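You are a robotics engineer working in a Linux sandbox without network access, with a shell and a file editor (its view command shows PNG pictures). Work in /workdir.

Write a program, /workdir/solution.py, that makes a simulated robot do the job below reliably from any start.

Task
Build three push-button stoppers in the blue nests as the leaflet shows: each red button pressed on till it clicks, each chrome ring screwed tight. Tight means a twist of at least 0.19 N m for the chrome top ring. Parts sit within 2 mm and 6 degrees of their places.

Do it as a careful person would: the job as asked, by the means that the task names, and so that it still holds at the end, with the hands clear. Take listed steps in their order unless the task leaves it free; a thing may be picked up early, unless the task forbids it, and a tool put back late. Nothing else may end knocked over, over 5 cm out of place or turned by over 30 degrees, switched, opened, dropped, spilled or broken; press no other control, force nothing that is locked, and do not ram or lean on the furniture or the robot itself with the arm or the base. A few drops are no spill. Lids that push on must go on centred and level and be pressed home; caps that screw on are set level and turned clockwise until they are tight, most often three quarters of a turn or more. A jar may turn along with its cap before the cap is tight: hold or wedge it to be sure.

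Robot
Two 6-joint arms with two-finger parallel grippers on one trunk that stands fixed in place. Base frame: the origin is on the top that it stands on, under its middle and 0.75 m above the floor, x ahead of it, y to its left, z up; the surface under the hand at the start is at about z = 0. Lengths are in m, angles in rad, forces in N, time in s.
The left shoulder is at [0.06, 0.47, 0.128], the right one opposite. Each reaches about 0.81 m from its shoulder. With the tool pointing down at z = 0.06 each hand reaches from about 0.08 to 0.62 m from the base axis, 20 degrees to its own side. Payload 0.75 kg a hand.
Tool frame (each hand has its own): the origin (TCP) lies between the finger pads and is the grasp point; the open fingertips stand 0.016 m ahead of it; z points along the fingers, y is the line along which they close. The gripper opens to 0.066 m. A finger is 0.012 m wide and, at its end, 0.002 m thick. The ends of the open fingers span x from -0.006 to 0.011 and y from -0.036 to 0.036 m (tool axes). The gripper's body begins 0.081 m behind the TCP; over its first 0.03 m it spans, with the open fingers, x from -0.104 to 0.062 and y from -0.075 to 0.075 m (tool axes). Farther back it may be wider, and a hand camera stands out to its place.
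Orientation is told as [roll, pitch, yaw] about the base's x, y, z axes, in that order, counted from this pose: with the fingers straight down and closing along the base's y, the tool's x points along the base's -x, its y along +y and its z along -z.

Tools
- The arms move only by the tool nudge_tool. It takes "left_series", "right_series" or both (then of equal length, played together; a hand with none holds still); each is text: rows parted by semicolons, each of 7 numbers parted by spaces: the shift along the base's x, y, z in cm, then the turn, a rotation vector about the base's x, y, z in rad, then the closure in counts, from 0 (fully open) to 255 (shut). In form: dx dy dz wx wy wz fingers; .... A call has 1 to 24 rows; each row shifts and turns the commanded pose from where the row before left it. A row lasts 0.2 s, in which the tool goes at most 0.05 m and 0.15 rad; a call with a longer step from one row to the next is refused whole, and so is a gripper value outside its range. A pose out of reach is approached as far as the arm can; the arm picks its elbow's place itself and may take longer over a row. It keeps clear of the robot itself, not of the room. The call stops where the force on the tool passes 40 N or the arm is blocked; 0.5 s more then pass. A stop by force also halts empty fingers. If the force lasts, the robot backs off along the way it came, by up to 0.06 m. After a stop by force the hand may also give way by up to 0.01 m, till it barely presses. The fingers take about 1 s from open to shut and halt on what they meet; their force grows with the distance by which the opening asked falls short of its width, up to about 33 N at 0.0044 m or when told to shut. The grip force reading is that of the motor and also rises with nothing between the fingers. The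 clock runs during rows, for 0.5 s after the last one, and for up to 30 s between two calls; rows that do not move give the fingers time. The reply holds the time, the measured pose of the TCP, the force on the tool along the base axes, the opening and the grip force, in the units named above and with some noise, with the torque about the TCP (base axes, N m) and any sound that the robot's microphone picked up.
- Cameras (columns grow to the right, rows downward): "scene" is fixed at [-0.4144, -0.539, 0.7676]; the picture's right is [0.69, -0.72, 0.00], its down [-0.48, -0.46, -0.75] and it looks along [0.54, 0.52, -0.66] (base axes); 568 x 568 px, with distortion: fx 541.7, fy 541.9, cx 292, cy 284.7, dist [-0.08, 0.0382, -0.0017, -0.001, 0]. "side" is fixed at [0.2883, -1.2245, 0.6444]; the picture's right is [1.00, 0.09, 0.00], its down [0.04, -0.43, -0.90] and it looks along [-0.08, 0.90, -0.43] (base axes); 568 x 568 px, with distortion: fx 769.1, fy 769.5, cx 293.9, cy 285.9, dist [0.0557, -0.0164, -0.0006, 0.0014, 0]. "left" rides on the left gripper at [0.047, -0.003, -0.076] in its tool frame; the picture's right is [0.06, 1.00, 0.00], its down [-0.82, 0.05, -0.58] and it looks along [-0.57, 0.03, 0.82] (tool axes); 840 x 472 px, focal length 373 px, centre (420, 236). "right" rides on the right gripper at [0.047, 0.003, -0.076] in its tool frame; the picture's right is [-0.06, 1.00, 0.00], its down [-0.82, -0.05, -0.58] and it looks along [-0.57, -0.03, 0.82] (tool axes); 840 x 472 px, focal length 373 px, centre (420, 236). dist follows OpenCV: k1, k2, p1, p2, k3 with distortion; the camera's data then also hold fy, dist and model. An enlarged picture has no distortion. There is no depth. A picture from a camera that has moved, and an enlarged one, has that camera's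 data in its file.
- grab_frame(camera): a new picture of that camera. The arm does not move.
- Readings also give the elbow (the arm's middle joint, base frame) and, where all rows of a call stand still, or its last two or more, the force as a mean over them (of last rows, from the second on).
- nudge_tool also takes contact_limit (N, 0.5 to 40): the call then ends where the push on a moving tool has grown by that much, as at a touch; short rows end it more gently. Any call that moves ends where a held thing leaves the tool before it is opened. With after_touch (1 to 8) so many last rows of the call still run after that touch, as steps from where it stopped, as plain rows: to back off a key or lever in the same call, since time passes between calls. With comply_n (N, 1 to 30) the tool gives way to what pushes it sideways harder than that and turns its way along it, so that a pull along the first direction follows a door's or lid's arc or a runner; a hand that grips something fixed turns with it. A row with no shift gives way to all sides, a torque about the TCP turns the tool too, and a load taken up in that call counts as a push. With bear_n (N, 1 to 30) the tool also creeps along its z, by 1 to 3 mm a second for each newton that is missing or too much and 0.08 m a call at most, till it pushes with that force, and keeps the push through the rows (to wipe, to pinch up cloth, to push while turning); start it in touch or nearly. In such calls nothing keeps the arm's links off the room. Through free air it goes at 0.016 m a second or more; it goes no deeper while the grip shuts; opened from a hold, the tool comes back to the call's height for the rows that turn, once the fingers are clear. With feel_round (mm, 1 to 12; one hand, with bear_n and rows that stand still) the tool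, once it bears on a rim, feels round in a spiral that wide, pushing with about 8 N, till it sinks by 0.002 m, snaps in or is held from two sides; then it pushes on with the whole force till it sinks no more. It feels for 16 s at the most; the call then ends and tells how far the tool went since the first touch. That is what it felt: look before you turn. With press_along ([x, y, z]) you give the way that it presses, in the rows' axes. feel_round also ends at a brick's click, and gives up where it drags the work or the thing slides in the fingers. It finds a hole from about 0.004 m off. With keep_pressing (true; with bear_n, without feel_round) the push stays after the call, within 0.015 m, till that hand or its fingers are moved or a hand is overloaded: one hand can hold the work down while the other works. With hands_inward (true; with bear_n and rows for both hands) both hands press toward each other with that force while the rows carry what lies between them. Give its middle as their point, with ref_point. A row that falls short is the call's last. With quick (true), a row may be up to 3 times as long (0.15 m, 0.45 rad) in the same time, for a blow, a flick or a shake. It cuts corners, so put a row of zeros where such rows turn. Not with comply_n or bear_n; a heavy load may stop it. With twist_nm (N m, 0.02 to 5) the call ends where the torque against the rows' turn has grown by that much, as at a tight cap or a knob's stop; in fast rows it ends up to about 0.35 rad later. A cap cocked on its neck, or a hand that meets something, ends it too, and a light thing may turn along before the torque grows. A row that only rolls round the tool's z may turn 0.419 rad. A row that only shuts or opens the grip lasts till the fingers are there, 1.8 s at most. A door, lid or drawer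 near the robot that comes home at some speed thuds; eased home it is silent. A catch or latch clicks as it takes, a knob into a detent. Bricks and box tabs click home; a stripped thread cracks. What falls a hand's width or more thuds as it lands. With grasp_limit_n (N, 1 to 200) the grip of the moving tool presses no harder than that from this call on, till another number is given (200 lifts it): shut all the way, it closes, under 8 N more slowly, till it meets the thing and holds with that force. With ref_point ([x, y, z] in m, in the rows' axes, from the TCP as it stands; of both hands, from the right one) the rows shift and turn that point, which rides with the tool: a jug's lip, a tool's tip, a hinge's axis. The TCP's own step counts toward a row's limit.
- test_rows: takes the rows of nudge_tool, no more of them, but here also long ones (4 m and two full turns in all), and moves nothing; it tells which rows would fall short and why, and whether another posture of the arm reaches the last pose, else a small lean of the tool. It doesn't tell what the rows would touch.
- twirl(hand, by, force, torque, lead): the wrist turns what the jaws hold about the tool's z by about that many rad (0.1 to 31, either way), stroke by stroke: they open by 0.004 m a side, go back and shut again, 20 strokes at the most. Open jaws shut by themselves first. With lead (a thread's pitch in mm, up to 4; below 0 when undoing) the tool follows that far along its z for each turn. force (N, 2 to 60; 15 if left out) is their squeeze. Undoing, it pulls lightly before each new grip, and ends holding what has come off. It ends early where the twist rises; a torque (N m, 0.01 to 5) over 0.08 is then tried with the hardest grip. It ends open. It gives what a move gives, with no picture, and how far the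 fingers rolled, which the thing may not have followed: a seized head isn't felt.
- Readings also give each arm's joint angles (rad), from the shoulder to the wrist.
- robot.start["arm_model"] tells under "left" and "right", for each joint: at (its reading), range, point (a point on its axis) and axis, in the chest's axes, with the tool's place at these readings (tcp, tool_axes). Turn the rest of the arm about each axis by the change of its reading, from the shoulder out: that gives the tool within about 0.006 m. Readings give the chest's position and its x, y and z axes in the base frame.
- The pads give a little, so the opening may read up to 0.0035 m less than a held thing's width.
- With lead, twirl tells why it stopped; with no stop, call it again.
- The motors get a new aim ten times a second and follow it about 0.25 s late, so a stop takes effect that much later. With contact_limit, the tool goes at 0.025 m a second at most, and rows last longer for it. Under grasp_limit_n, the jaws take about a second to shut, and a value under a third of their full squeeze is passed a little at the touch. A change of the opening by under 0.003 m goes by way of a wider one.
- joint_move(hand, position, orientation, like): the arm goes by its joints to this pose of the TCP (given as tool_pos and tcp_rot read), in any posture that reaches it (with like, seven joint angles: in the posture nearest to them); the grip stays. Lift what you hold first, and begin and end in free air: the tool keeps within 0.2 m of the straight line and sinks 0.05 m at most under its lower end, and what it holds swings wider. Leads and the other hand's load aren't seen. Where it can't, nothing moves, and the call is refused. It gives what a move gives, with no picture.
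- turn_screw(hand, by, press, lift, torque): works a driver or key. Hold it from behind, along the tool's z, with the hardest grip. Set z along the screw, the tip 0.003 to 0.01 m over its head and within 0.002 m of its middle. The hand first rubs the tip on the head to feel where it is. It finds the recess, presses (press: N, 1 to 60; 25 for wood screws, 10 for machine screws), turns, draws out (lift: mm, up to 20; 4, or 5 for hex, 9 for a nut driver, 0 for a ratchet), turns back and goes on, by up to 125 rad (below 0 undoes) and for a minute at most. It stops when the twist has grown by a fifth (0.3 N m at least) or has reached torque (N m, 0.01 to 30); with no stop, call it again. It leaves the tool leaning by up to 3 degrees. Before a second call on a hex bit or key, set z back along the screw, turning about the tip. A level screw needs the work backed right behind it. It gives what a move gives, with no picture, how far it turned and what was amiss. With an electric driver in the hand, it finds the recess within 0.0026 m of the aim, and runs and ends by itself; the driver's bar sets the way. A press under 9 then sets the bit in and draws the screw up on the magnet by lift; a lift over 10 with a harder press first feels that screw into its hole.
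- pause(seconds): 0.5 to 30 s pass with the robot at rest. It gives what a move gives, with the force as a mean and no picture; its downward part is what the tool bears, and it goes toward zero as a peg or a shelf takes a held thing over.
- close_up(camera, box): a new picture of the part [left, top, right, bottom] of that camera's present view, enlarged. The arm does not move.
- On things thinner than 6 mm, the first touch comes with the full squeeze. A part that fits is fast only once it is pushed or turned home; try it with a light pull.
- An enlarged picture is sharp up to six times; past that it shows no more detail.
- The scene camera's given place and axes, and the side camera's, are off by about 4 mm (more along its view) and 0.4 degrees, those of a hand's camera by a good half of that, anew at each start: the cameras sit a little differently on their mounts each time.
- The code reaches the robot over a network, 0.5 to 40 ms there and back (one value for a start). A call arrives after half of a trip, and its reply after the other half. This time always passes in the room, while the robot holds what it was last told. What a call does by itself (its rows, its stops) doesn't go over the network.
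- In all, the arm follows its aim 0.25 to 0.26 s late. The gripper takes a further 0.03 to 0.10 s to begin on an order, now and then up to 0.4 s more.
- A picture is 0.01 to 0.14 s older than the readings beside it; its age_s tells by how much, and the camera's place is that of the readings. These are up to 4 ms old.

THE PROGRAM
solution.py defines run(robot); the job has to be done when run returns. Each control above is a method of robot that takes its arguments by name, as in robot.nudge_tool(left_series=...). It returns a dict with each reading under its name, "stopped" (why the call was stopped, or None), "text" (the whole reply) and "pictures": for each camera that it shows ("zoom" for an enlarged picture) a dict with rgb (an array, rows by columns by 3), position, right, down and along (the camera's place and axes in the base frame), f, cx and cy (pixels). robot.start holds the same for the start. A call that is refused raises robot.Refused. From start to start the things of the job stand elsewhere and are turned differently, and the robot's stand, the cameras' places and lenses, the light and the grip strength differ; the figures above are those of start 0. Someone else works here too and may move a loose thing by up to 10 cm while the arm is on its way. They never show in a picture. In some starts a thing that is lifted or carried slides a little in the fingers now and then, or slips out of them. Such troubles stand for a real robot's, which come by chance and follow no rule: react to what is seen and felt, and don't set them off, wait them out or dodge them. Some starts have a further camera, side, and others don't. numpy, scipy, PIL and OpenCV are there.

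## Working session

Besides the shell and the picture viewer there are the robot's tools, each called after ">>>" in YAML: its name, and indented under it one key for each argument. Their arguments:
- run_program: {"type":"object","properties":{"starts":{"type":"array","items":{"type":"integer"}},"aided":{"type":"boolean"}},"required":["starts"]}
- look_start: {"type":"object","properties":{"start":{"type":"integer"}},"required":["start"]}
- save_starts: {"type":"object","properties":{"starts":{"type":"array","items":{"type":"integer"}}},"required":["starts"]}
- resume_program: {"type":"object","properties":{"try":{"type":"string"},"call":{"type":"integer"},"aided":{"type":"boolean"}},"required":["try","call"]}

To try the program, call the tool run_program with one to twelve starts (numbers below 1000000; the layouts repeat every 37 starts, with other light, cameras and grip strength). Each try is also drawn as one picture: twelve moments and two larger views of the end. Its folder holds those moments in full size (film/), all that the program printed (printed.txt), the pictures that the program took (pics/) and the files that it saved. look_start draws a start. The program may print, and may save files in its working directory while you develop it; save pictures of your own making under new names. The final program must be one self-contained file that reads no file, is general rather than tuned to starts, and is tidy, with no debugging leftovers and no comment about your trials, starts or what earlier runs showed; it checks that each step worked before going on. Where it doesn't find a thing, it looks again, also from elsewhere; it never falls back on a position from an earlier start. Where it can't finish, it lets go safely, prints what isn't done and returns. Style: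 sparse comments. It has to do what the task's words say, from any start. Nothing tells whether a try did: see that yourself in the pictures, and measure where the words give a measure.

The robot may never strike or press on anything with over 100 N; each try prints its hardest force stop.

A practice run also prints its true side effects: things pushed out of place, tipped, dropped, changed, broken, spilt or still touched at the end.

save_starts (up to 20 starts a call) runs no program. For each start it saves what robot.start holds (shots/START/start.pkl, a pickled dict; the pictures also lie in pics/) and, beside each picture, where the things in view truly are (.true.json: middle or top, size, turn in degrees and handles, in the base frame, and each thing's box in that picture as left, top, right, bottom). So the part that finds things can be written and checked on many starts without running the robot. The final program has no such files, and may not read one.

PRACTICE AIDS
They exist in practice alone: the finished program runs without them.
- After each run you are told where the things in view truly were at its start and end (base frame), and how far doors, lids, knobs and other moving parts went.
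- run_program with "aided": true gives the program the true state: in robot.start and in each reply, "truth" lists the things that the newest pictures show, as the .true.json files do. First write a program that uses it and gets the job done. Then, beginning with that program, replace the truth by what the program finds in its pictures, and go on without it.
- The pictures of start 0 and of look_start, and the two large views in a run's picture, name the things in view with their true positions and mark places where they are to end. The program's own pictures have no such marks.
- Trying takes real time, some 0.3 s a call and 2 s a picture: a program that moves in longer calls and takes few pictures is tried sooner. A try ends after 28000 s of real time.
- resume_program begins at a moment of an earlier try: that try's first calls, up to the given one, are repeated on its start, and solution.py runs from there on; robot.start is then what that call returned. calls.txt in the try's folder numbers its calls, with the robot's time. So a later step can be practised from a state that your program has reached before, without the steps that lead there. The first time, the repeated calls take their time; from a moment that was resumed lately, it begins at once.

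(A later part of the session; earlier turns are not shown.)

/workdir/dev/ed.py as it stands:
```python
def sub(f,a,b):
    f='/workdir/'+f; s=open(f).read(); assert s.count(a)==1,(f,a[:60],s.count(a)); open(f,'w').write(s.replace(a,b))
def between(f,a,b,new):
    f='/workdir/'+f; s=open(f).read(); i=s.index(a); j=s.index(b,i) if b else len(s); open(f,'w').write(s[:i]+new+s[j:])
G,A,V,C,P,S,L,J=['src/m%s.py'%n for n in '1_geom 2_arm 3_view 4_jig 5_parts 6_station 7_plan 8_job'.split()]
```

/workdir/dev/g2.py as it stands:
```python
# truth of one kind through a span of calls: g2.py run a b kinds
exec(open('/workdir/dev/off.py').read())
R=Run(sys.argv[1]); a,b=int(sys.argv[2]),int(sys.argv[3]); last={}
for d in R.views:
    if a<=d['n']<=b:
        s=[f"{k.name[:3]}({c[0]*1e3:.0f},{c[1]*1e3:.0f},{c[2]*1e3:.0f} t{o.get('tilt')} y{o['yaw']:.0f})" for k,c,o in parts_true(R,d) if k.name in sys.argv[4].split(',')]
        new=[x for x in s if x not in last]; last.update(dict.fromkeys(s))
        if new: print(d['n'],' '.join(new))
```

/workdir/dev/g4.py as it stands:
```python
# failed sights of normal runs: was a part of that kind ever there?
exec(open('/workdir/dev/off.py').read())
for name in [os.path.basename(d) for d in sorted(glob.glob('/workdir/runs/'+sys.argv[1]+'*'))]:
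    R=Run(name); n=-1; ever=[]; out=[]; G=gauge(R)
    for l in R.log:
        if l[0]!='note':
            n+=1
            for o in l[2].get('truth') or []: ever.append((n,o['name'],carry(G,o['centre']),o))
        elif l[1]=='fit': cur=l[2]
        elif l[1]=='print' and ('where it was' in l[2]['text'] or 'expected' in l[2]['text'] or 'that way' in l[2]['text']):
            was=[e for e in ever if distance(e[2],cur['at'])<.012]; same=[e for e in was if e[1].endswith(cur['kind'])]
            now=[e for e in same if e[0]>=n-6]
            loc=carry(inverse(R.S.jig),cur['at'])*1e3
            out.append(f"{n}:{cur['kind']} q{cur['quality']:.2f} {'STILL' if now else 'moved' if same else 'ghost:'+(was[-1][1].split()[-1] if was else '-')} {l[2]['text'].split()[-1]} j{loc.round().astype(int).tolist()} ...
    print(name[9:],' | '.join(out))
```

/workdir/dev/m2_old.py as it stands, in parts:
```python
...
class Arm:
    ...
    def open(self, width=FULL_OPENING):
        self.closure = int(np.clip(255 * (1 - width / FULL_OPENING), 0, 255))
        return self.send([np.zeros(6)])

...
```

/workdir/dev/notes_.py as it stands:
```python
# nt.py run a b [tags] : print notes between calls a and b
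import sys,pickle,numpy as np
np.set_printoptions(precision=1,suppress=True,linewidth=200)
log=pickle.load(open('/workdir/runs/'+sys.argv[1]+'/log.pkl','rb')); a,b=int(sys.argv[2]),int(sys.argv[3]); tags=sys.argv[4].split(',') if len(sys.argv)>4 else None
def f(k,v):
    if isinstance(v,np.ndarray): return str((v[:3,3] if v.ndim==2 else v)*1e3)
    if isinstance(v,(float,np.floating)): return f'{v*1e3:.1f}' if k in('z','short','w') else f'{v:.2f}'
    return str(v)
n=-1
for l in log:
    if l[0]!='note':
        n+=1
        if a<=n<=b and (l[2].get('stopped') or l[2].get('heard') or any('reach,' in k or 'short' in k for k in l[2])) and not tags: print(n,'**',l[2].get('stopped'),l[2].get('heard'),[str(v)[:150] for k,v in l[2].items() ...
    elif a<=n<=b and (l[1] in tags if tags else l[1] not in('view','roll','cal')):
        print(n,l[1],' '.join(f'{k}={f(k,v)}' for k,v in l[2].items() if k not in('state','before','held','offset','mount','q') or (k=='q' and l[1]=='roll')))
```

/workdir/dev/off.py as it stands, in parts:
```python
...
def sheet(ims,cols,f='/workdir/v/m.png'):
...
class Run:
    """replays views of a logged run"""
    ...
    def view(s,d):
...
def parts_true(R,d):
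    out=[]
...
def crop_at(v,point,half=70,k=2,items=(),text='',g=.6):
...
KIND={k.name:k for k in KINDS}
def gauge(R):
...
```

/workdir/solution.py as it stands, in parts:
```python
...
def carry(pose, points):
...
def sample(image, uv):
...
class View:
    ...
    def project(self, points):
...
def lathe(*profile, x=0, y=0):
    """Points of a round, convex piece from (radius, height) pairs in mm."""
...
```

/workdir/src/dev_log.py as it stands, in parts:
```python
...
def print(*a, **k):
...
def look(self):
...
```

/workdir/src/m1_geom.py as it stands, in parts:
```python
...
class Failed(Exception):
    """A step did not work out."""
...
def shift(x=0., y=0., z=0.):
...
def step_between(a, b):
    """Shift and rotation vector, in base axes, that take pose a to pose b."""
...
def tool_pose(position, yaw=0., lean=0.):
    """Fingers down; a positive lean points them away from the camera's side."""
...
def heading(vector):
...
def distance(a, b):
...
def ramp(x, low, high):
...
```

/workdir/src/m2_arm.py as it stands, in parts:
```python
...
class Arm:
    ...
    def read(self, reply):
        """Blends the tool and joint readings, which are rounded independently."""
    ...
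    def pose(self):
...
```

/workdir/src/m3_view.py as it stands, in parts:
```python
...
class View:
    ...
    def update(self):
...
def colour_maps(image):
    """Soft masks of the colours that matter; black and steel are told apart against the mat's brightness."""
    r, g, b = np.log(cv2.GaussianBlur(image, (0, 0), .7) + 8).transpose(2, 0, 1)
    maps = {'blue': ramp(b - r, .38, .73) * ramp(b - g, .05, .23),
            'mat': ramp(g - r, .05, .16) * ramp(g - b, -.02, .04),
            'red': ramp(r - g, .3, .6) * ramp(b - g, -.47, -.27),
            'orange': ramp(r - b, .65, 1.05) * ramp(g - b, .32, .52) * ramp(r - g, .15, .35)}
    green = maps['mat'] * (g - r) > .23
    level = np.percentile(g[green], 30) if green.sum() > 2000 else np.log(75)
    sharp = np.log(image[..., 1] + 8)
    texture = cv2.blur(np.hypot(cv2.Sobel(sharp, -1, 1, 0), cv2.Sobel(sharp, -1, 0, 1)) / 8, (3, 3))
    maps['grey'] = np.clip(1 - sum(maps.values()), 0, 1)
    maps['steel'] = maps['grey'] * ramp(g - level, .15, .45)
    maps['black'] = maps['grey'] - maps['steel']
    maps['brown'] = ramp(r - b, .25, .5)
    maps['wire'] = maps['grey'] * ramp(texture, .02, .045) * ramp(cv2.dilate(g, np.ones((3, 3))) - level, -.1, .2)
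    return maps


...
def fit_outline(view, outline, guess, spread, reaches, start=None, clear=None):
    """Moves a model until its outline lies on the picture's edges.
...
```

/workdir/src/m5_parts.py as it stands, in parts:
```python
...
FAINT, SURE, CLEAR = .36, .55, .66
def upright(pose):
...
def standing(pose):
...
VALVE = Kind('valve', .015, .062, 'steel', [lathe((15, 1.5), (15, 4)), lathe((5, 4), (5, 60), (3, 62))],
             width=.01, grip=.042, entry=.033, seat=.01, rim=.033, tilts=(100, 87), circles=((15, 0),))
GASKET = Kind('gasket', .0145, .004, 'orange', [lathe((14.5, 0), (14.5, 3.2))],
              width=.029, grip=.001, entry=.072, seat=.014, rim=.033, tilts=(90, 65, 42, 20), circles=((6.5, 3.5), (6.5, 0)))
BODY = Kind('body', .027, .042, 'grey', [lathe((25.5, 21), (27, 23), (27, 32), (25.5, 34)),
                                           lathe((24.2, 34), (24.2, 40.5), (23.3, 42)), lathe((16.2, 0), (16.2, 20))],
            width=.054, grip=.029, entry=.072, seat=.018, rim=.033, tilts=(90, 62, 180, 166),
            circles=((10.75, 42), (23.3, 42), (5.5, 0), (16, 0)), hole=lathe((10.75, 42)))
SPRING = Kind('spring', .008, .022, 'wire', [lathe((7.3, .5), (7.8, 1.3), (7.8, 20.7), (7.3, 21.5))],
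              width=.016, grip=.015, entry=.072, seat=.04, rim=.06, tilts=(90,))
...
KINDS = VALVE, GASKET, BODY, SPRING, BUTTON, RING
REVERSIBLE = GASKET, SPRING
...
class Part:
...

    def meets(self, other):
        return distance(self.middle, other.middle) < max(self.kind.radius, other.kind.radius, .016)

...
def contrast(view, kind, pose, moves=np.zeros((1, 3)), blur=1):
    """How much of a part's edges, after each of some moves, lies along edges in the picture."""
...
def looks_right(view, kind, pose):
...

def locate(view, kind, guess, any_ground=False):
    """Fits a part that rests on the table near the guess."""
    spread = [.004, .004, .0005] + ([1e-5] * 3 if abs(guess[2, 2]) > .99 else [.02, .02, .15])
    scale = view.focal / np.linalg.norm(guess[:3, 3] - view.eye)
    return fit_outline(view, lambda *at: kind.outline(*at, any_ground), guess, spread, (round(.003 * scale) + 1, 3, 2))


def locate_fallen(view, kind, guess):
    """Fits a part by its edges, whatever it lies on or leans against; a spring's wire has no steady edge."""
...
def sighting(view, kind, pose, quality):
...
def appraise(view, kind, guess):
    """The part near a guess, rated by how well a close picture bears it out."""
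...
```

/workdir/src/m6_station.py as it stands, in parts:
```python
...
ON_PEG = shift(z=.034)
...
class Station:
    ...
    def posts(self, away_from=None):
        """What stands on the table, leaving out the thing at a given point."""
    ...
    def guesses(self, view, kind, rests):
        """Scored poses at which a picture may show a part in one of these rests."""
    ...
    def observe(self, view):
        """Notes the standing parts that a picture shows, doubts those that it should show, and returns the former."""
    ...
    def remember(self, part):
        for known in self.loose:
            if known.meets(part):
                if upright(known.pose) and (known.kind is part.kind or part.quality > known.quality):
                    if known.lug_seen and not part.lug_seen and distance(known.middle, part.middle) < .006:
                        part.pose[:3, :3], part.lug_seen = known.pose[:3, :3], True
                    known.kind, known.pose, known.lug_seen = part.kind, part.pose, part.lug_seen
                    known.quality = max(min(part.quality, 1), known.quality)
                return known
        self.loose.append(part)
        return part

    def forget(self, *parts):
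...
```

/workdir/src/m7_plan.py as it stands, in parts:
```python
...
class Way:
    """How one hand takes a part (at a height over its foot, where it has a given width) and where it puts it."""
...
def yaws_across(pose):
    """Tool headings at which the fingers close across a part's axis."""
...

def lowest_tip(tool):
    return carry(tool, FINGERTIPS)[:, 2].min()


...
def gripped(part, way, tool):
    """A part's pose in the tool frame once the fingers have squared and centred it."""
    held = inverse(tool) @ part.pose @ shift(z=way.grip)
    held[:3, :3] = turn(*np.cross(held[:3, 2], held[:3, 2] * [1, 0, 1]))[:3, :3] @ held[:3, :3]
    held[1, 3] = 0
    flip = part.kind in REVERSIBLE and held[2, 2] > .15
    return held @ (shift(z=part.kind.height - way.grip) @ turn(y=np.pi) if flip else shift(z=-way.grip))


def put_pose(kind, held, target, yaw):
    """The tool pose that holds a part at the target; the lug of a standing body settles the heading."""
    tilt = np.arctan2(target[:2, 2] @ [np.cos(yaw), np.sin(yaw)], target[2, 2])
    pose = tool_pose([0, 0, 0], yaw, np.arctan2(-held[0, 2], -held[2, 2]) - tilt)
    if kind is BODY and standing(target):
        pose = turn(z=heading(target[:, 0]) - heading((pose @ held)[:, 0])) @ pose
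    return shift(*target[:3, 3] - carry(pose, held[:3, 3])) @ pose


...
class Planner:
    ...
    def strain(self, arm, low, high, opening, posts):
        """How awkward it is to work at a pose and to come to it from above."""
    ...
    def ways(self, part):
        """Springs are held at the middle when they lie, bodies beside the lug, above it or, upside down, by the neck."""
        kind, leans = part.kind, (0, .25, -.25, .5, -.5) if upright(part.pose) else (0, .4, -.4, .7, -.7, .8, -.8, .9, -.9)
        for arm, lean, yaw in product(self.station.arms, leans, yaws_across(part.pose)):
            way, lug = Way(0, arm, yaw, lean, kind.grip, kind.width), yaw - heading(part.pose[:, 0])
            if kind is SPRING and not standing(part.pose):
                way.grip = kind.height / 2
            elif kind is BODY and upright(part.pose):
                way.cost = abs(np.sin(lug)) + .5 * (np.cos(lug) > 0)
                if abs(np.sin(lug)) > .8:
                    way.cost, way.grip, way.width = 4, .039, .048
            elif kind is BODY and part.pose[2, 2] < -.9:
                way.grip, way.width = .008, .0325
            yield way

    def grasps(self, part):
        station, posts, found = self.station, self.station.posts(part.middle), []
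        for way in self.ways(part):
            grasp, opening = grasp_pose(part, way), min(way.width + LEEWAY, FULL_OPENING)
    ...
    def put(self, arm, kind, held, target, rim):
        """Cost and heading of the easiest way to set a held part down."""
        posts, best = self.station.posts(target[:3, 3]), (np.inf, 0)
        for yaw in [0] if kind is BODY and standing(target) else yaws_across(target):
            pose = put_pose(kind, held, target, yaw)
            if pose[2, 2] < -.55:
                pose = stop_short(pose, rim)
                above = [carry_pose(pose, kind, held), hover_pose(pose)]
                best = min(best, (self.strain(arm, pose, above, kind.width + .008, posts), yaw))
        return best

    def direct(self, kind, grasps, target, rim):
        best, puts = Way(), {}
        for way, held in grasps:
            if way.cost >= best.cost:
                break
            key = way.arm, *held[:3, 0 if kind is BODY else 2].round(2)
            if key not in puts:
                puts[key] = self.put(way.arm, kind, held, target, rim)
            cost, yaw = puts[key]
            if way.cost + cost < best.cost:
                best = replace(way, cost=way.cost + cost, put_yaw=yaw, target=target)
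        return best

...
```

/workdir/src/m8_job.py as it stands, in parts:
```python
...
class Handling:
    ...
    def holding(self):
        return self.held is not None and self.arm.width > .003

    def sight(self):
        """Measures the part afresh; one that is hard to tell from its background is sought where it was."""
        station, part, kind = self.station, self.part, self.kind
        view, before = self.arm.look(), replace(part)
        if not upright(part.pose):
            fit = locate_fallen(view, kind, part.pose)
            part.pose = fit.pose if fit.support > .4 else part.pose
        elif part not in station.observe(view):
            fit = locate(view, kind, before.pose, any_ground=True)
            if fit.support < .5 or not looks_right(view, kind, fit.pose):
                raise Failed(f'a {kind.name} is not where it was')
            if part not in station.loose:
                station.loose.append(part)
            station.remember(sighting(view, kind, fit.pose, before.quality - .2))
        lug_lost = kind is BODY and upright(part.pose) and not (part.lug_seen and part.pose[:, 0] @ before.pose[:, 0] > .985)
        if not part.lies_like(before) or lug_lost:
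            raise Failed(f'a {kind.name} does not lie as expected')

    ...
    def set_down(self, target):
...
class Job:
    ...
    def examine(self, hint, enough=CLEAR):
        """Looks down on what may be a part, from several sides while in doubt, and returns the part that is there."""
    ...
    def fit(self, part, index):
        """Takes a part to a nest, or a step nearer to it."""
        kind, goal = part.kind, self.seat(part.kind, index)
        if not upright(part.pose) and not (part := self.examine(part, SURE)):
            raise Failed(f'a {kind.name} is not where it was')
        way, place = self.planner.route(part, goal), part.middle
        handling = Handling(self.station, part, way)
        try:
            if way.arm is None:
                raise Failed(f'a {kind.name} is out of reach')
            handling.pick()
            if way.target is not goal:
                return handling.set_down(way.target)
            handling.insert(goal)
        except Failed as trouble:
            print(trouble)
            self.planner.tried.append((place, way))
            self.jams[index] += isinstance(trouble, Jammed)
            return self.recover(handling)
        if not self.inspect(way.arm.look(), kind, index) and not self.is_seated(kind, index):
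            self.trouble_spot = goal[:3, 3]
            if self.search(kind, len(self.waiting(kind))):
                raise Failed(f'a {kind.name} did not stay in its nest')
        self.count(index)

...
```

View /workdir/v/m.png

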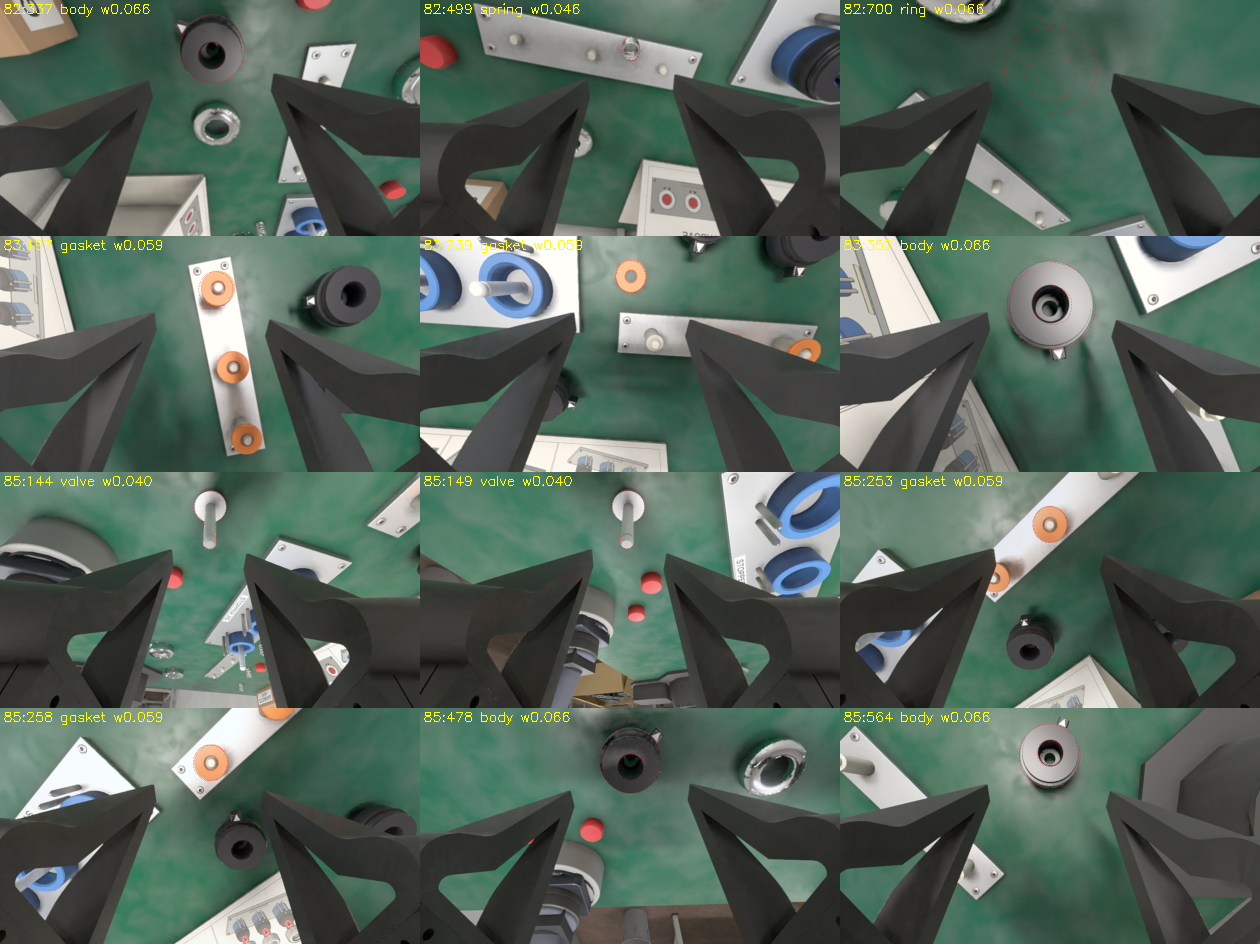

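```bash
cd /workdir && cat > dev/h5.py <<'E'
exec(open('/workdir/dev/off.py').read())
np.set_printoptions(precision=2)
for name in [os.path.basename(d) for d in sorted(glob.glob('/workdir/runs/'+sys.argv[1]+'*'))]:
    R=Run(name); V={d['i']:d for d in R.views}
    for i,l in enumerate(R.log):
        if l[:2]==('note','fit'): R.S.fitted[:]=l[2]['state']['fitted']
        d=V.get(i); s=d and d['tags'].get('sight>')
        if s and not s['ok'] and not (name[9:]=='86' and d['n']>1070):
            v=R.view(d); k=KIND[s['kind']]; R.S.loose=[]; at=Part(k,s['pose']).middle
            seen=[(p.kind.name,round(p.quality,2),p.lug_seen) for p in R.S.observe(v) if distance(p.middle,at)<.02]
            g=[round(sc,2) for rest in ([ON_PEG] if k is GASKET else [])+[shift()] for sc,p in R.S.guesses(v,k,[rest]) if distance(p[:,3],at)<.02]
            f=locate(v,k,s['pose'],True); a=appraise(v,k,s['pose']); e=locate_fallen(v,k,s['pose'])
            print(name[9:],d['n'],k.name,seen,g,'sup',round(f.support,2),looks_right(v,k,f.pose),'edges',round(e.support,2),round(float(contrast(v,k,e.pose)[0]),2),'appr',round(float(a.quality),2),'wb',v.white_balance)
E
python3 dev/h5.py 022
```

```text
82 337 body [('body', np.float64(0.93), True)] [np.float32(0.9)] sup 0.92 True edges 0.75 0.87 appr 1.05 wb [0.98 1.   1.02]
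82 499 spring [] [np.float32(0.83)] sup 0.43 True edges 0.43 0.68 appr 0.69 wb [0.98 1.   1.02]
82 700 ring [] [] sup 0.0 False edges 0.01 0.01 appr 0.0 wb [0.98 1.   1.02]
83 197 gasket [] [] sup 0.03 True edges 0.78 0.99 appr 0.04 wb [1.03 1.   0.97]
83 239 gasket [] [] sup 0.0 True edges 0.86 1.0 appr 0.04 wb [1.03 1.   0.97]
83 352 body [] [np.float32(0.9)] sup 0.95 False edges 0.68 0.88 appr 0.0 wb [1.03 1.   0.97]
85 144 valve [] [np.float32(0.98)] sup 0.9 False edges 0.98 0.97 appr 0.0 wb [0.96 1.   1.05]
85 149 valve [] [np.float32(0.99)] sup 0.87 False edges 0.98 0.98 appr 0.0 wb [0.96 1.   1.05]
85 253 gasket [] [np.float32(0.57), np.float32(0.68)] sup 0.48 True edges 1.0 1.0 appr 1.04 wb [0.96 1.   1.05]
85 258 gasket [] [np.float32(0.47), np.float32(0.56)] sup 0.42 True edges 1.0 1.0 appr 1.0 wb [0.96 1.   1.05]
85 478 body [('body', np.float64(0.92), True)] [np.float32(0.9)] sup 0.81 True edges 0.76 0.78 appr 1.01 wb [0.98 0.99 1.03]
85 564 body [] [np.float32(0.8)] sup 0.82 False edges 0.65 0.92 appr 0.0 wb [0.96 1.   1.05]
85 802 ring [] [np.float32(0.7)] sup 0.66 False edges 0.74 0.88 appr 0.0 wb [0.98 0.99 1.03]
85 807 ring [] [] sup 0.66 False edges 0.76 0.93 appr 0.0 wb [0.98 0.99 1.03]
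86 402 body [] [np.float32(0.87)] sup 0.95 False edges 0.87 0.75 appr 0.0 wb [1.05 1.01 0.95]
86 1069 ring [] [np.float32(0.66)] sup 0.39 False edges 0.51 0.91 appr 0.0 wb [1.05 1.01 0.95]
88 395 body [] [np.float32(0.84)] sup 0.95 False edges 0.88 0.84 appr 0.0 wb [0.98 0.99 1.03]
88 410 body [] [] sup 0.02 False edges 0.06 0.03 appr 0.0 wb [0.98 0.99 1.03]
88 417 body [] [np.float32(0.78)] sup 0.94 False edges 0.83 0.9 appr 0.0 wb [0.98 0.99 1.03]
88 463 body [] [np.float32(0.81)] sup 0.81 False edges 0.72 0.88 appr 0.0 wb [0.98 0.99 1.03]
88 657 spring [('spring', np.float64(0.44), False)] [np.float32(0.69)] sup 0.7 True edges 0.7 0.74 appr 0.68 wb [0.97 1.   1.03]
89 434 spring [] [np.float32(0.9)] sup 0.46 True edges 0.46 0.97 appr 0.63 wb [0.98 1.   1.02]
89 507 spring [] [np.float32(0.89)] sup 0.32 True edges 0.32 0.84 appr 0.66 wb [0.98 1.   1.02]
90 212 gasket [] [np.float32(0.63), np.float32(0.67)] sup 0.48 True edges 0.88 1.0 appr 0.98 wb [1.02 0.99 0.99]
90 430 spring [] [np.float32(0.99)] sup 0.49 True edges 0.49 0.93 appr 0.72 wb [1. 1. 1.]
92 374 body [] [] sup 0.0 False edges 0.05 0.09 appr 0.0 wb [0.99 0.99 1.02]
92 382 body [] [np.float32(0.89)] sup 0.91 False edges 0.58 0.69 appr 0.0 wb [1.   0.99 1.02]
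92 753 ring [] [np.float32(0.99)] sup 0.39 True edges 0.57 0.98 appr 0.82 wb [1.   0.99 1.02]
93 173 gasket [] [] sup 0.13 True edges 0.82 1.0 appr 0.23 wb [0.95 1.   1.05]
93 243 gasket [] [] sup 0.0 True edges 0.33 0.26 appr 0.04 wb [0.95 1.   1.05]
```

```bash
cd /workdir && diff runs/021_start38/solution.py runs/022_start83/solution.py | grep '^[<>]' | head -70 | cut -c1-170; cat > dev/h6.py <<'E'
exec(open('/workdir/dev/off.py').read())
np.set_printoptions(precision=2)
for name in [os.path.basename(d) for d in sorted(glob.glob('/workdir/runs/018*')+glob.glob('/workdir/runs/02[12]*'))]:
    R=Run(name); out=[]
    for d in R.views:
        s=d['tags'].get('sight>')
        if s and s['kind']=='gasket' and len(out)<5:
            v=R.view(d); c=sample(v.image,v.project(carry(s['pose'],lathe((10.5,4))))[None])[0]; out.append(np.median(c,0).round().astype(int).tolist())
    print(name,out)
E
python3 dev/h6.py
```

```text
< FAINT, SURE = .36, .55
> FAINT, SURE, CLEAR = .36, .55, .66
> def standing(pose):
>     return abs(pose[2, 2]) > .985
> 
> 
<     The fingertips stay above the rim. A fallen part comes to rest with its axis at one of the tilts, in degrees."""
>     The fingertips stay above the rim. A fallen part rests with its axis near one of the tilts, in degrees.
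>     Circles are further edges on its top or foot, as (radius, height) in mm."""
>     circles: tuple = ()
<     def fallen_rests(self):
<         return [[self.rest(tilt, yaw) for yaw in (YAWS if tilt < 180 else [0])] for tilt in self.tilts]
>     def rests(self, tilt):
>         return [self.rest(tilt, yaw) for yaw in (YAWS if tilt % 180 else [0])]
>     def edges(self, view, pose):
>         """Like the outline, but whatever the colours, and with the edges where the part shows against itself."""
>         eye, anything = carry(inverse(pose), view.eye)[2], np.ones_like(view.clear)
>         circles = [lathe((radius, z)) for radius, z in self.circles if (eye - z * MM) * np.sign(z * MM - self.height / 2) > .03]
> 
>         def depth(piece):
>             return max(piece[:, 2].min() - eye, eye - piece[:, 2].max())
> 
>         for line in self.pieces + circles:
>             points, normals = silhouette(view, pose, line)
>             for piece in self.pieces:
>                 if depth(piece) < depth(line) - .001 and len(points):
>                     bare = covered(view, pose, points, piece) < -.5
>                     points, normals = points[bare], normals[bare]
>             yield points, normals, anything, anything
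> 
<              width=.01, grip=.042, entry=.033, seat=.01, rim=.033, tilts=(100,))
>              width=.01, grip=.042, entry=.033, seat=.01, rim=.033, tilts=(100, 87), circles=((15, 0),))
<               width=.029, grip=.001, entry=.072, seat=.014, rim=.033, tilts=(90,))
>               width=.029, grip=.001, entry=.072, seat=.014, rim=.033, tilts=(90, 65, 42, 20), circles=((6.5, 3.5), (6.5, 0)))
<             width=.054, grip=.029, entry=.072, seat=.018, rim=.033, tilts=(62, 90, 180), hole=lathe((10.75, 42)))
>             width=.054, grip=.029, entry=.072, seat=.018, rim=.033, tilts=(90, 62, 180, 166),
>             circles=((10.75, 42), (23.3, 42), (5.5, 0), (16, 0)), hole=lathe((10.75, 42)))
<               width=.028, grip=.009, entry=.072, seat=.062, rim=.06, tilts=(88, 180))
>               width=.028, grip=.009, entry=.072, seat=.062, rim=.06, tilts=(88, 180), circles=((6, 0), (14, 0)))
< def overlap(view, kind, pose):
<     """How much more of a part's colour lies inside its outline than in a band round it."""
> def footprint(view, kind, pose):
<     size = 2 * int(.004 * view.focal / np.linalg.norm(pose[:3, 3] - view.eye)) + 1
<     band = outside - cv2.erode(outside, np.ones((size, size)))
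<     inner = cv2.morphologyEx(view.colours[kind.colour], cv2.MORPH_CLOSE, np.ones((size // 2, size // 2)))
<     inside, round_it = ((inner * view.clear * mask).sum() / max(mask.sum(), 1) for mask in (1 - outside, band))
<     return inside - round_it
>     return 1 - outside
> 
> 
> def filling(view, mask, colour):
>     return (colour * view.clear * mask).sum() / max(mask.sum(), 1)
> 
> 
> def overlap(view, kind, pose):
>     """How much more of a part's colour lies inside its outline than in a band round it."""
>     inside, size = footprint(view, kind, pose), 2 * int(.004 * view.focal / np.linalg.norm(pose[:3, 3] - view.eye)) + 1
>     colour = cv2.morphologyEx(view.colours[kind.colour], cv2.MORPH_CLOSE, np.ones((size // 2, size // 2)))
>     return filling(view, inside, colour) - filling(view, cv2.dilate(inside, np.ones((size, size))) - inside, colour)
> 
> 
> def contrast(view, kind, pose, moves=np.zeros((1, 3)), blur=1):
>     """How much of a part's edges, after each of some moves, lies along edges in the picture."""
>     light = cv2.GaussianBlur(np.log(view.image + 12), (0, 0), blur)
>     points, normals = (np.vstack(column)[::blur] for column in list(zip(*kind.edges(view, pose)))[:2])
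>     uv = view.project(carry(pose, points) + moves[:, None])
>     across, along = (np.linalg.norm(sample(light, uv + step) - sample(light, uv - step), axis=2)
>                      for step in (1.5 * blur * normals, 1.5 * blur * normals[:, ::-1] * [1, -1]))
>     return (ramp(across - along, .02, .15) * sample(view.clear, uv)).mean(1)
>     if kind is BODY and upright(pose):
018_start10 [[197, 103, 51], [196, 101, 53], [157, 77, 35], [139, 66, 29], [165, 81, 38]]
018_start11 [[227, 117, 59], [201, 103, 57], [218, 115, 64], [192, 99, 54], [167, 81, 37]]
018_start12 [[201, 100, 48], [173, 85, 44], [197, 97, 46], [174, 84, 40], [202, 99, 47]]
018_start13 [[262, 170, 116], [266, 182, 125], [266, 164, 108], [242, 140, 77], [220, 117, 65]]
018_start14 [[160, 77, 35], [163, 79, 36], [175, 85, 41], [170, 82, 40], [191, 95, 47]]
018_start15 [[254, 147, 82], [248, 137, 81], [166, 81, 39], [144, 68, 31], [199, 98, 46]]
018_start16 [[140, 120, 114], [166, 80, 36], [131, 61, 26], [243, 124, 59], [195, 95, 43]]
018_start17 [[176, 86, 39], [150, 72, 31], [173, 84, 35], [193, 96, 44], [175, 86, 38]]
018_start18 [[251, 129, 64], [171, 87, 45], [187, 91, 42], [153, 73, 33], [182, 88, 40]]
018_start19 [[255, 186, 134], [186, 93, 44], [159, 79, 40], [181, 89, 41], [159, 77, 35]]
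018_start8 [[132, 62, 26], [124, 58, 25], [172, 87, 45], [147, 73, 36], [158, 77, 36]]
018_start9 [[223, 140, 92], [203, 105, 54], [157, 79, 43], [141, 68, 30], [133, 63, 27]]
021_start38 [[245, 153, 100], [207, 104, 52], [136, 65, 30], [235, 129, 68], [219, 118, 67]]
021_start39 [[214, 108, 52], [156, 77, 39], [200, 102, 51], [149, 71, 33]]
021_start40 [[170, 84, 37], [148, 71, 32], [177, 87, 40], [172, 84, 38], [183, 92, 44]]
021_start41 [[211, 107, 55], [147, 71, 34], [225, 121, 68], [229, 120, 64], [163, 78, 35]]
021_start42 [[245, 131, 65], [210, 110, 57], [197, 97, 45], [157, 76, 33], [206, 105, 53]]
021_start43 [[167, 80, 36], [138, 64, 27], [156, 75, 34], [136, 64, 28], [159, 76, 33]]
021_start44 [[231, 117, 56], [195, 97, 50], [220, 109, 51], [168, 82, 37], [228, 114, 56]]
021_start45 [[142, 68, 29], [141, 67, 30], [154, 75, 35], [144, 69, 30], [166, 81, 37]]
021_start46 [[211, 107, 51], [170, 85, 42], [158, 77, 35], [179, 88, 40], [182, 90, 42]]
021_start55 [[244, 135, 68], [195, 102, 53], [168, 82, 37], [152, 73, 32], [161, 79, 38]]
022_start82 [[160, 77, 33], [139, 65, 28], [201, 106, 58], [186, 96, 51], [201, 101, 49]]
022_start83 [[263, 171, 115], [261, 144, 79], [247, 132, 76], [263, 178, 120], [263, 158, 79]]
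022_start84 [[211, 106, 51], [192, 95, 49], [205, 102, 49], [168, 81, 39], [208, 103, 49]]
022_start85 [[188, 92, 40], [135, 64, 26], [218, 129, 77], [244, 152, 95], [168, 84, 42]]
022_start86 [[184, 90, 44], [135, 65, 32], [164, 80, 37], [134, 63, 29], [155, 74, 33]]
022_start87 [[199, 100, 50], [164, 82, 42], [161, 79, 38], [154, 75, 35], [166, 82, 39]]
022_start88 [[175, 85, 38], [160, 77, 34], [173, 85, 38], [151, 72, 32], [156, 76, 34]]
022_start89 [[254, 139, 76], [232, 127, 74], [163, 80, 37], [133, 63, 28], [192, 94, 43]]
022_start90 [[231, 136, 84], [151, 73, 32], [174, 85, 40], [182, 91, 44], [185, 93, 45]]
022_start91 [[188, 92, 42], [159, 77, 34], [185, 89, 37], [195, 94, 36], [225, 121, 65]]
022_start92 [[205, 107, 56], [172, 87, 46], [179, 92, 49], [151, 76, 40], [171, 88, 49]]
022_start93 [[242, 167, 108], [241, 133, 69], [203, 107, 55], [179, 87, 39], [148, 70, 31]]
```

```bash
cd /workdir && python3 dev/g4.py 021 | cut -c1-400; grep -c . runs/018_start*/printed.txt; cat > dev/h7.py <<'E'
# all first sights of standing parts: is the part found by colour
exec(open('/workdir/dev/off.py').read())
from multiprocessing import Pool
def work(name):
    R=Run(name); out=[]; G=gauge(R)
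    for d in R.views:
        s=d['tags'].get('sight>')
        if s and upright(s['pose']):
            k=KIND[s['kind']]; at=Part(k,s['pose']).middle
            if not any(kk is k and distance(carry(G,c),at)<.012 and (o.get('tilt',0)%(180 if k in REVERSIBLE else 360))<8 for kk,c,o in parts_true(R,d)): continue
            v=R.view(d); f=locate(v,k,s['pose'],True); e=locate_fallen(v,k,s['pose'])
            ray=(at-v.eye)/np.linalg.norm(at-v.eye)
            out.append(dict(run=name,n=d['n'],kind=k.name,pose=s['pose'],ok=s['ok'],sup=f.support,right=looks_right(v,k,f.pose),esup=e.support,con=float(contrast(v,k,e.pose)[0]),slant=np.degrees(np.arccos(-ray[2])),diff=step_between(f.pose,e.pose)[:3]))
    return out
D=sum(Pool(2).map(work,[os.path.basename(d) for d in sorted(glob.glob('/workdir/runs/018*')+glob.glob('/workdir/runs/02[12]*'))],1),[])
pickle.dump(D,open('/workdir/dev/sights.pkl','wb'))
for r in ('018','021','022'):
    print(r,{k.name:f"{sum((x['sup']<.5 or not x['right']) for x in D if x['kind']==k.name and x['run'][:3]==r)}/{sum(x['kind']==k.name and x['run'][:3]==r for x in D)}" for k in KINDS})
for k in KINDS:
    E=[x for x in D if x['kind']==k.name]
    print(k.name,'esup',np.percentile([x['esup'] for x in E],[0,1,5,50])*100,'con',np.percentile([x['con'] for x in E],[0,1,5,50])*100,'diff',np.percentile([np.linalg.norm(x['diff'][:2]) for x in E],[50,95,100])*1e3)
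E
time python3 dev/h7.py
```

```text
38 206:gasket q1.05 STILL was j[40, 210, 36]
39 
40 450:body q0.71 STILL expected j[-31, -212, 21]
41 
42 318:body q0.86 STILL was j[-114, 265, 21] | 328:body q0.59 STILL expected j[-77, 312, 21]
43 
44 628:spring q1.00 STILL was j[-44, -287, 11]
45 
46 396:body q0.93 STILL was j[107, 100, 21] | 757:ring q0.72 ghost:- was j[-104, -410, 9]
55 825:ring q0.92 STILL was j[174, -392, 9] | 1030:ring q0.65 STILL was j[109, -150, 9]
runs/018_start10/printed.txt:1
runs/018_start11/printed.txt:2
runs/018_start12/printed.txt:3
runs/018_start13/printed.txt:7
runs/018_start14/printed.txt:4
runs/018_start15/printed.txt:2
runs/018_start16/printed.txt:3
runs/018_start17/printed.txt:3
runs/018_start18/printed.txt:21
runs/018_start19/printed.txt:3
runs/018_start8/printed.txt:2
runs/018_start9/printed.txt:5
018 {'valve': '0/72', 'gasket': '6/81', 'body': '5/94', 'spring': '2/72', 'button': '0/46', 'ring': '5/50'}
021 {'valve': '0/66', 'gasket': '1/61', 'body': '1/70', 'spring': '1/53', 'button': '0/32', 'ring': '3/37'}
022 {'valve': '2/78', 'gasket': '7/86', 'body': '8/105', 'spring': '5/80', 'button': '0/52', 'ring': '4/54'}
valve esup [79.8 82.  84.4 94.1] con [73.4 76.  82.5 89.8] diff [0.1 0.6 2.6]
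gasket esup [67.4 69.7 80.2 92.5] con [94.8 96.4 98.1 99.6] diff [0.1 0.3 2.3]
body esup [57.3 60.1 64.1 74.9] con [69.4 73.9 78.1 85.1] diff [0.5 1.1 2. ]
spring esup [31.6 46.4 51.4 81.2] con [ 58.4  64.7  74.4 100. ] diff [0. 0. 0.]
button esup [39.1 44.2 72.9 97. ] con [ 99.   99.7 100.  100. ] diff [0.  0.4 1.2]
ring esup [52.5 57.  61.9 76.9] con [75.2 81.2 85.2 96.3] diff [0.2 1.  1.5]
real	0m47.439s
user	1m26.071s
sys	0m4.805s
```

```bash
cd /workdir && cat > dev/h8.py <<'E'
exec(open('/workdir/dev/off.py').read())
ims=[]
for name,a,b,kind in (('022_start86',681,1075,'ring'),('022_start91',401,412,'body')):
    R=Run(name); c=0
    for d in R.views:
        if a<=d['n']<=b and 'part_at' in d['tags'] and d['tags']['part_at']['quality']>.3 and c<4:
            x=d['tags']['part_at']; v=R.view(d); c+=1
            ims.append(crop_at(v,x['at'],100,1.5,text=f"{name[9:]}:{d['n']} t{x['tilt']:.0f} q{x['quality']:.2f}"))
sheet(ims,4)
E
python3 dev/h8.py; python3 dev/g2.py 022_start86 675 1080 ring; python3 dev/notes_.py 022_start91 395 412 | cut -c1-160
```

```text
677 rin(180,-10,10 t0 y30) rin(574,-160,10 t0 y-58)
790 rin(574,-160,10 t0 y-59)
794 rin(576,-163,96 t0 y-59)
796 rin(325,-65,98 t1 y-58)
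800 rin(326,-64,79 t1 y-58)
810 rin(325,-65,66 t0 y-58)
873 rin(325,-66,61 t0 y120)
886 rin(180,-10,97 t0 y30)
888 rin(325,21,96 t1 y75)
893 rin(324,20,78 t0 y75)
901 rin(325,20,66 t0 y75)
961 rin(325,19,61 t0 y-105)
395 hold kind=body slid=False d=[ -1.   -0.5  -0.    0.1 -18.6 -10.5]
399 hold kind=body slid=False d=[-0.1  0.   0.1 -0.6 -2.9 -0.5]
400 ** None thud []
401 injected at=[400.  319.2 138.1]
401 print text=the left arm was stopped on its way: injected slip
401 recover kind=body
402 search kind=body count=1
406 examine kind=body at=[514. 376.  26.] tilt=166.00 quality=0.58
408 part_at at=[505.  372.3  26.7] tilt=90.94 quality=0.75 seen=0
408 examine> at=[505.  372.3  26.7] tilt=90.94 quality=0.75
408 fit kind=body at=[505.  372.3  26.7] index=2 quality=0.75
408 examine kind=body at=[505.  372.3  26.7] tilt=90.94 quality=0.75
410 part_at at=[505.1 372.4  26.8] tilt=89.95 quality=0.81 seen=0
410 examine> at=[505.1 372.4  26.8] tilt=89.95 quality=0.81
410 print text=a body is out of reach
410 recover kind=body
410 examine kind=body at=[505.1 372.4  26.8] tilt=89.95 quality=0.81
412 part_at at=[505.2 372.   27.1] tilt=89.80 quality=0.81 seen=0
412 examine> at=[505.2 372.   27.1] tilt=89.80 quality=0.81
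412 fit kind=body at=[505.2 372.   27.1] index=2 quality=0.81
412 examine kind=body at=[505.2 372.   27.1] tilt=89.80 quality=0.81
```

View /workdir/v/m.png

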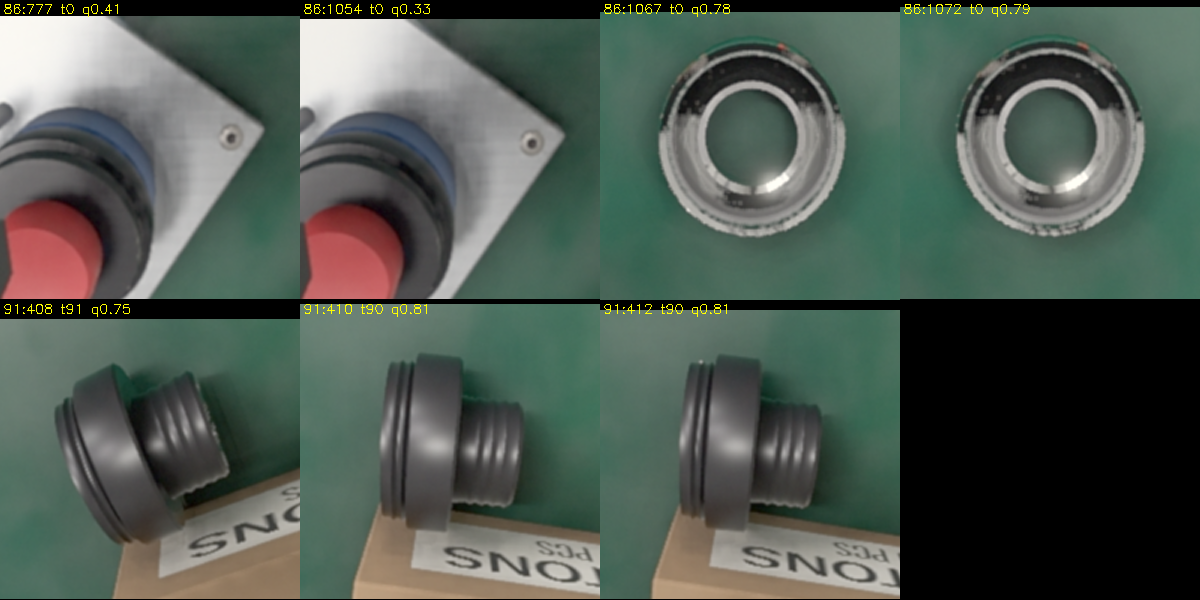

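```bash
cd /workdir && cat > /tmp/e6.py <<'E'
exec(open('/workdir/dev/ed.py').read())
import re
for f in (P,S,J):
    s=open('/workdir/'+f).read().replace('locate_fallen','locate_edges'); open('/workdir/'+f,'w').write(s)
sub(V,'''    maps = {'blue':''','''    glare = ramp(r, 5.3, 5.55)
    maps = {'blue':''')
sub(V,"ramp(r - b, .65, 1.05) * ramp(g - b, .32, .52)","ramp(r - b + .35 * glare, .65, 1.05) * ramp(g - b + .17 * glare, .32, .52)")
sub(P,'''    def meets(self, other):''','''    def update(self, seen):
        """Takes over a new sighting; the lug keeps its heading if that does not show it."""
        if self.lug_seen and not seen.lug_seen and distance(self.middle, seen.middle) < .006:
            seen.pose[:3, :3], seen.lug_seen = self.pose[:3, :3], True
        self.kind, self.pose, self.lug_seen = seen.kind, seen.pose, seen.lug_seen
        self.quality = max(min(seen.quality, 1), self.quality)

    def meets(self, other):''')
between(S,"                    if known.lug_seen and not part.lug_seen","                return known","                    known.update(part)\n")
between(J,'        """Measures the part afresh;','        lug_lost =','''        """Measures the part afresh: by its edges where it has fallen or its colour is lost in glare."""
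        station, part, kind = self.station, self.part, self.kind
        view, before = self.arm.look(), replace(part)
        if not upright(part.pose) or part not in station.observe(view):
            fit = locate_edges(view, kind, before.pose)
            if fit.support < .3 or contrast(view, kind, fit.pose)[0] < .5:
                raise Failed(f'a {kind.name} is not where it was')
            part.update(sighting(view, kind, fit.pose, before.quality))
            station.forget(part)
            station.loose.append(part)
''')
between(P,'def locate(view, kind, guess, any_ground=False):','def locate_edges','''def locate(view, kind, guess):
    """Fits a part that rests on the table near the guess."""
    spread = [.004, .004, .0005] + ([1e-5] * 3 if abs(guess[2, 2]) > .99 else [.02, .02, .15])
    scale = view.focal / np.linalg.norm(guess[:3, 3] - view.eye)
    return fit_outline(view, kind.outline, guess, spread, (round(.003 * scale) + 1, 3, 2))


''')
sub(J,'''        if not upright(part.pose) and not (part := self.examine(part, SURE)):
            raise Failed(f'a {kind.name} is not where it was')
''','')
sub(J,'''                return handling.set_down(way.target)
''','''                handling.set_down(way.target)
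                self.trouble_spot = part.middle
                return self.examine(part, SURE)
''')
sub(J,"self.arm.width > .003","self.arm.width > .0015")
# endwise grasps
sub(L,'''def lowest_tip(''','''def endwise(held):
    return abs(held[1, 2]) > .7


def lowest_tip(''')
sub(L,"held[:3, 2] * [1, 0, 1]))","held[:3, 2] * ([0, 1, 0] if endwise(held) else [1, 0, 1])))")
sub(L,"    pose = tool_pose([0, 0, 0], yaw, np.arctan2(-held[0, 2], -held[2, 2]) - tilt)","    pose = tool_pose([0, 0, 0], yaw, 0 if endwise(held) else np.arctan2(-held[0, 2], -held[2, 2]) - tilt)")
sub(L,'''            yield way

''','''            yield way
            if abs(part.pose[2, 2]) < .3 and kind is not VALVE and abs(lean) < .5:
                yield Way(5, arm, yaw + np.pi / 2, lean, kind.height / 2, kind.height)

''')
sub(L,'''        """Springs are held at the middle when they lie, bodies beside the lug, above it or, upside down, by the neck."""
''','''        """Springs are held at the middle when they lie, bodies beside the lug, above it or, upside down, by the neck.

        What has rolled against something can still be taken by its ends."""
''')
between(L,"        posts, best = self.station.posts(target[:3, 3]), (np.inf, 0)","            pose = put_pose(kind, held, target, yaw)",'''        posts, best = self.station.posts(target[:3, 3]), (np.inf, 0)
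        if endwise(held):
            yaws = [] if standing(target) else [heading(target[:, 2]) - held[1, 2] * np.pi / 2]
        else:
            yaws = [0] if kind is BODY and standing(target) else yaws_across(target)
        for yaw in yaws:
''')
sub(L,"key = way.arm, *held[:3, 0 if kind is BODY else 2].round(2)","key = way.arm, *held[:3, 2].round(2), *held[:3, 0].round(2) * (kind is BODY)")
sub(L,"self.strain(arm, pose, above, kind.width + .008, posts)","self.strain(arm, pose, above, kind.width + .008, posts)")
E
python3 /tmp/e6.py; sed -i 's/locate_fallen/locate_edges/' dev/h5.py dev/h7.py; cat > dev/h9.py <<'E'
exec(open('/workdir/dev/off.py').read())
for name in [os.path.basename(d) for d in sorted(glob.glob('/workdir/runs/02[12]*'))]:
    R=Run(name); out=[]
    for d in R.views:
        s=d['tags'].get('sight>')
        if s and not upright(s['pose']):
            v=R.view(d); k=KIND[s['kind']]; e=locate_edges(v,k,s['pose'])
            out.append(f"{d['n']}{k.name[:3]}{np.degrees(np.arccos(s['pose'][2,2].clip(-1,1))):.0f}:{e.support*100:.0f}/{contrast(v,k,e.pose)[0]*100:.0f}")
    print(name[9:],*out)
E
python3 dev/h9.py; time python3 dev/pl3.py 100
```

```text
38
39
40 389bod180:56/64 392bod180:43/56 422bod90:82/93 425bod91:82/90
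41
42
43 97val100:96/91 100val100:95/93 431bod180:68/75 434bod180:65/74 465bod62:55/80 468bod62:38/69
44
45
46 198val97:94/95 201val98:96/94 230val99:86/86 233val99:87/87
55 221val102:97/98 224val100:97/96 660spr90:35/56 663spr90:24/33
82 279bod180:56/82 282bod180:58/74 310bod91:73/89 313bod90:69/91
83
84 203val101:86/96 206val98:92/95 235val101:95/77 247val98:96/66 258val100:97/98 261val100:98/94
85 411bod180:66/82 414bod180:65/80 449bod89:65/84 452bod90:58/84
86 342bod61:59/72 345bod61:59/77 373bod89:74/90 376bod89:85/90
87
88 88val97:96/96 91val98:94/96 118val97:94/88 121val99:89/92
89
90 608but180:85/100 611but180:79/97 639but87:95/100 643but85:91/100
91
92 602spr90:35/54 605spr90:23/24
93
{'body': '1/1', 'bodyF': '19/19', 'button': '6/6', 'buttonF': '13/14', 'gasket': '6/6', 'gasketF': '12/14', 'spring': '14/14', 'springF': '5/6', 'valve': '7/7', 'valveF': '12/13'} 95 max time 25
button 88 [-31. -54.] g3 STUCK ; gasket 42 [ -5. 126.] g0 STUCK ; gasket 65 [-31. -47.] g13 STUCK ; spring 90 [25. 50.] g5 STUCK ; valve 87 [  74. -101.] g6 STUCK
real	3m29.135s
user	6m49.677s
sys	0m0.570s
```

```bash
cd /workdir && cat > /tmp/e7.py <<'E'
exec(open('/workdir/dev/ed.py').read())
between(J,'            if fit.support < .3 or contrast','        lug_lost =','''            if fit.support > .3 and contrast(view, kind, fit.pose)[0] > .5:
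                part.update(sighting(view, kind, fit.pose, before.quality))
                station.forget(part)
                station.loose.append(part)
            elif upright(part.pose):
                raise Failed(f'a {kind.name} is not where it was')
''')
E
python3 /tmp/e7.py; cat > dev/i1.py <<'E'
exec(open('/workdir/dev/off.py').read())
ims=[]
for name,ns in (('021_start55',(657,660,663)),('022_start92',(599,602,605,611,615,618,622))):
    R=Run(name); G=gauge(R)
    for d in R.views:
        if d['n'] in ns:
            v=R.view(d); s=d['tags'].get('sight>'); h=d['tags'].get('hold')
            if s: pose=s['pose']; e=locate_edges(v,SPRING,pose).pose
            elif h: pose=v.tool@h['before']; e=v.tool@h['held']
            else: continue
            at=Part(SPRING,pose).middle; T=[(carry(G,c),o) for k,c,o in parts_true(R,d) if k is SPRING and distance(carry(G,c),at)<.02]
            if T: print(name,d['n'],(at-T[0][0])*1e3,(Part(SPRING,e).middle-T[0][0])*1e3,T[0][1].get('tilt'),T[0][1]['yaw'],np.degrees(heading(e[:,2])).round())
            ims.append(crop_at(v,at,50,3,[(SPRING.outline,pose,(0,0,255)),(SPRING.outline,e,(0,255,255))],text=f"{name[9:]}:{d['n']}"))
sheet(ims,4)
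E
python3 dev/i1.py; python3 dev/notes_.py 022_start92 595 640 | cut -c1-170
```

```text
021_start55 660 [ 1.4 -0.4 -0.2] [-0.8 -0.4 -0.3] 90 -1.0 -94.0
021_start55 663 [ 1.4 -0.4 -0.2] [-0.3  0.5 -0.4] 90 -1.0 -91.0
022_start92 602 [ 1.7 -0.3 -0.2] [-1.5 -1.3 -0.3] 90 -1.0 -98.0
022_start92 605 [ 1.7 -0.3 -0.2] [ 0.7 -0.4 -0.5] 90 -1.0 -99.0
022_start92 611 [-2.3  0.1 -1.1] [-3.3 -3.5  5.7] 89 -10.0 -100.0
022_start92 615 [-1.7 -3.9  6.2] [-0.7 -0.6 -2.6] 89 -10.0 -100.0
022_start92 618 [-0.8  2.6  2.2] [-0.8  2.6  2.2] 179 -180.0 26.0
595 part_at at=[ 352.4 -120.5   17.8] tilt=90.10 quality=0.00 seen=0
595 examine> 
595 examine kind=spring at=[ 359.2 -120.1   17.8] tilt=90.00 quality=0.55
597 part_at at=[ 367.  -144.9    7.9] tilt=89.67 quality=0.75 seen=0
597 examine> at=[ 367.  -144.9    7.9] tilt=89.67 quality=0.75
597 fit kind=spring at=[ 367.  -144.9    7.9] index=2 quality=0.75
597 examine kind=spring at=[ 367.  -144.9    7.9] tilt=89.67 quality=0.75
599 part_at at=[ 367.4 -145.     7.8] tilt=89.98 quality=0.80 seen=0
599 examine> at=[ 367.4 -145.     7.8] tilt=89.98 quality=0.80
599 pick kind=spring arm=right yaw=-1.75 lean=-0.70 put_yaw=0.79 cost=5.84 grip=0.01 target=[200. 120.   0.]
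602 sight> ok=True pose=[ 369.3 -134.2    7.8] kind=spring
605 sight> ok=True pose=[ 369.3 -134.2    7.8] kind=spring
609 descend> short=1.1 z=8.9 miss=[0.5 0.3 1.1]
611 hold kind=spring slid=True d=[  1.2  -0.3  -7.   -0.  -68.5   0. ]
615 hold kind=spring slid=True d=[-2.5  0.4  8.4  0.3 65.2 -0.3]
618 hold kind=spring slid=False d=[0. 0. 0. 0. 0. 0.]
623 line_up> miss=[-0.5 -0.3 -0.7] tilt=[-2.9  9.4  0.6]
624 hold kind=spring slid=False d=[-0.9  0.1  0.4  0.1  8.  -0.2]
627 descend> short=1.8 z=1.3 miss=[ 0.1 -0.   1.8]
627 let_go kind=spring
630 fit kind=spring at=[200. 120.  11.] index=2 quality=0.80
630 pick kind=spring arm=left yaw=4.97 lean=0 put_yaw=0.00 cost=0.20 grip=0.01 target=[328.4  99.5  40. ]
633 sight> ok=True pose=[200.  114.4  -0. ] kind=spring
636 sight> ok=True pose=[199.9 113.9  -0.1] kind=spring
640 descend> short=0.7 z=15.6 miss=[-0.  -0.4  0.7]
```

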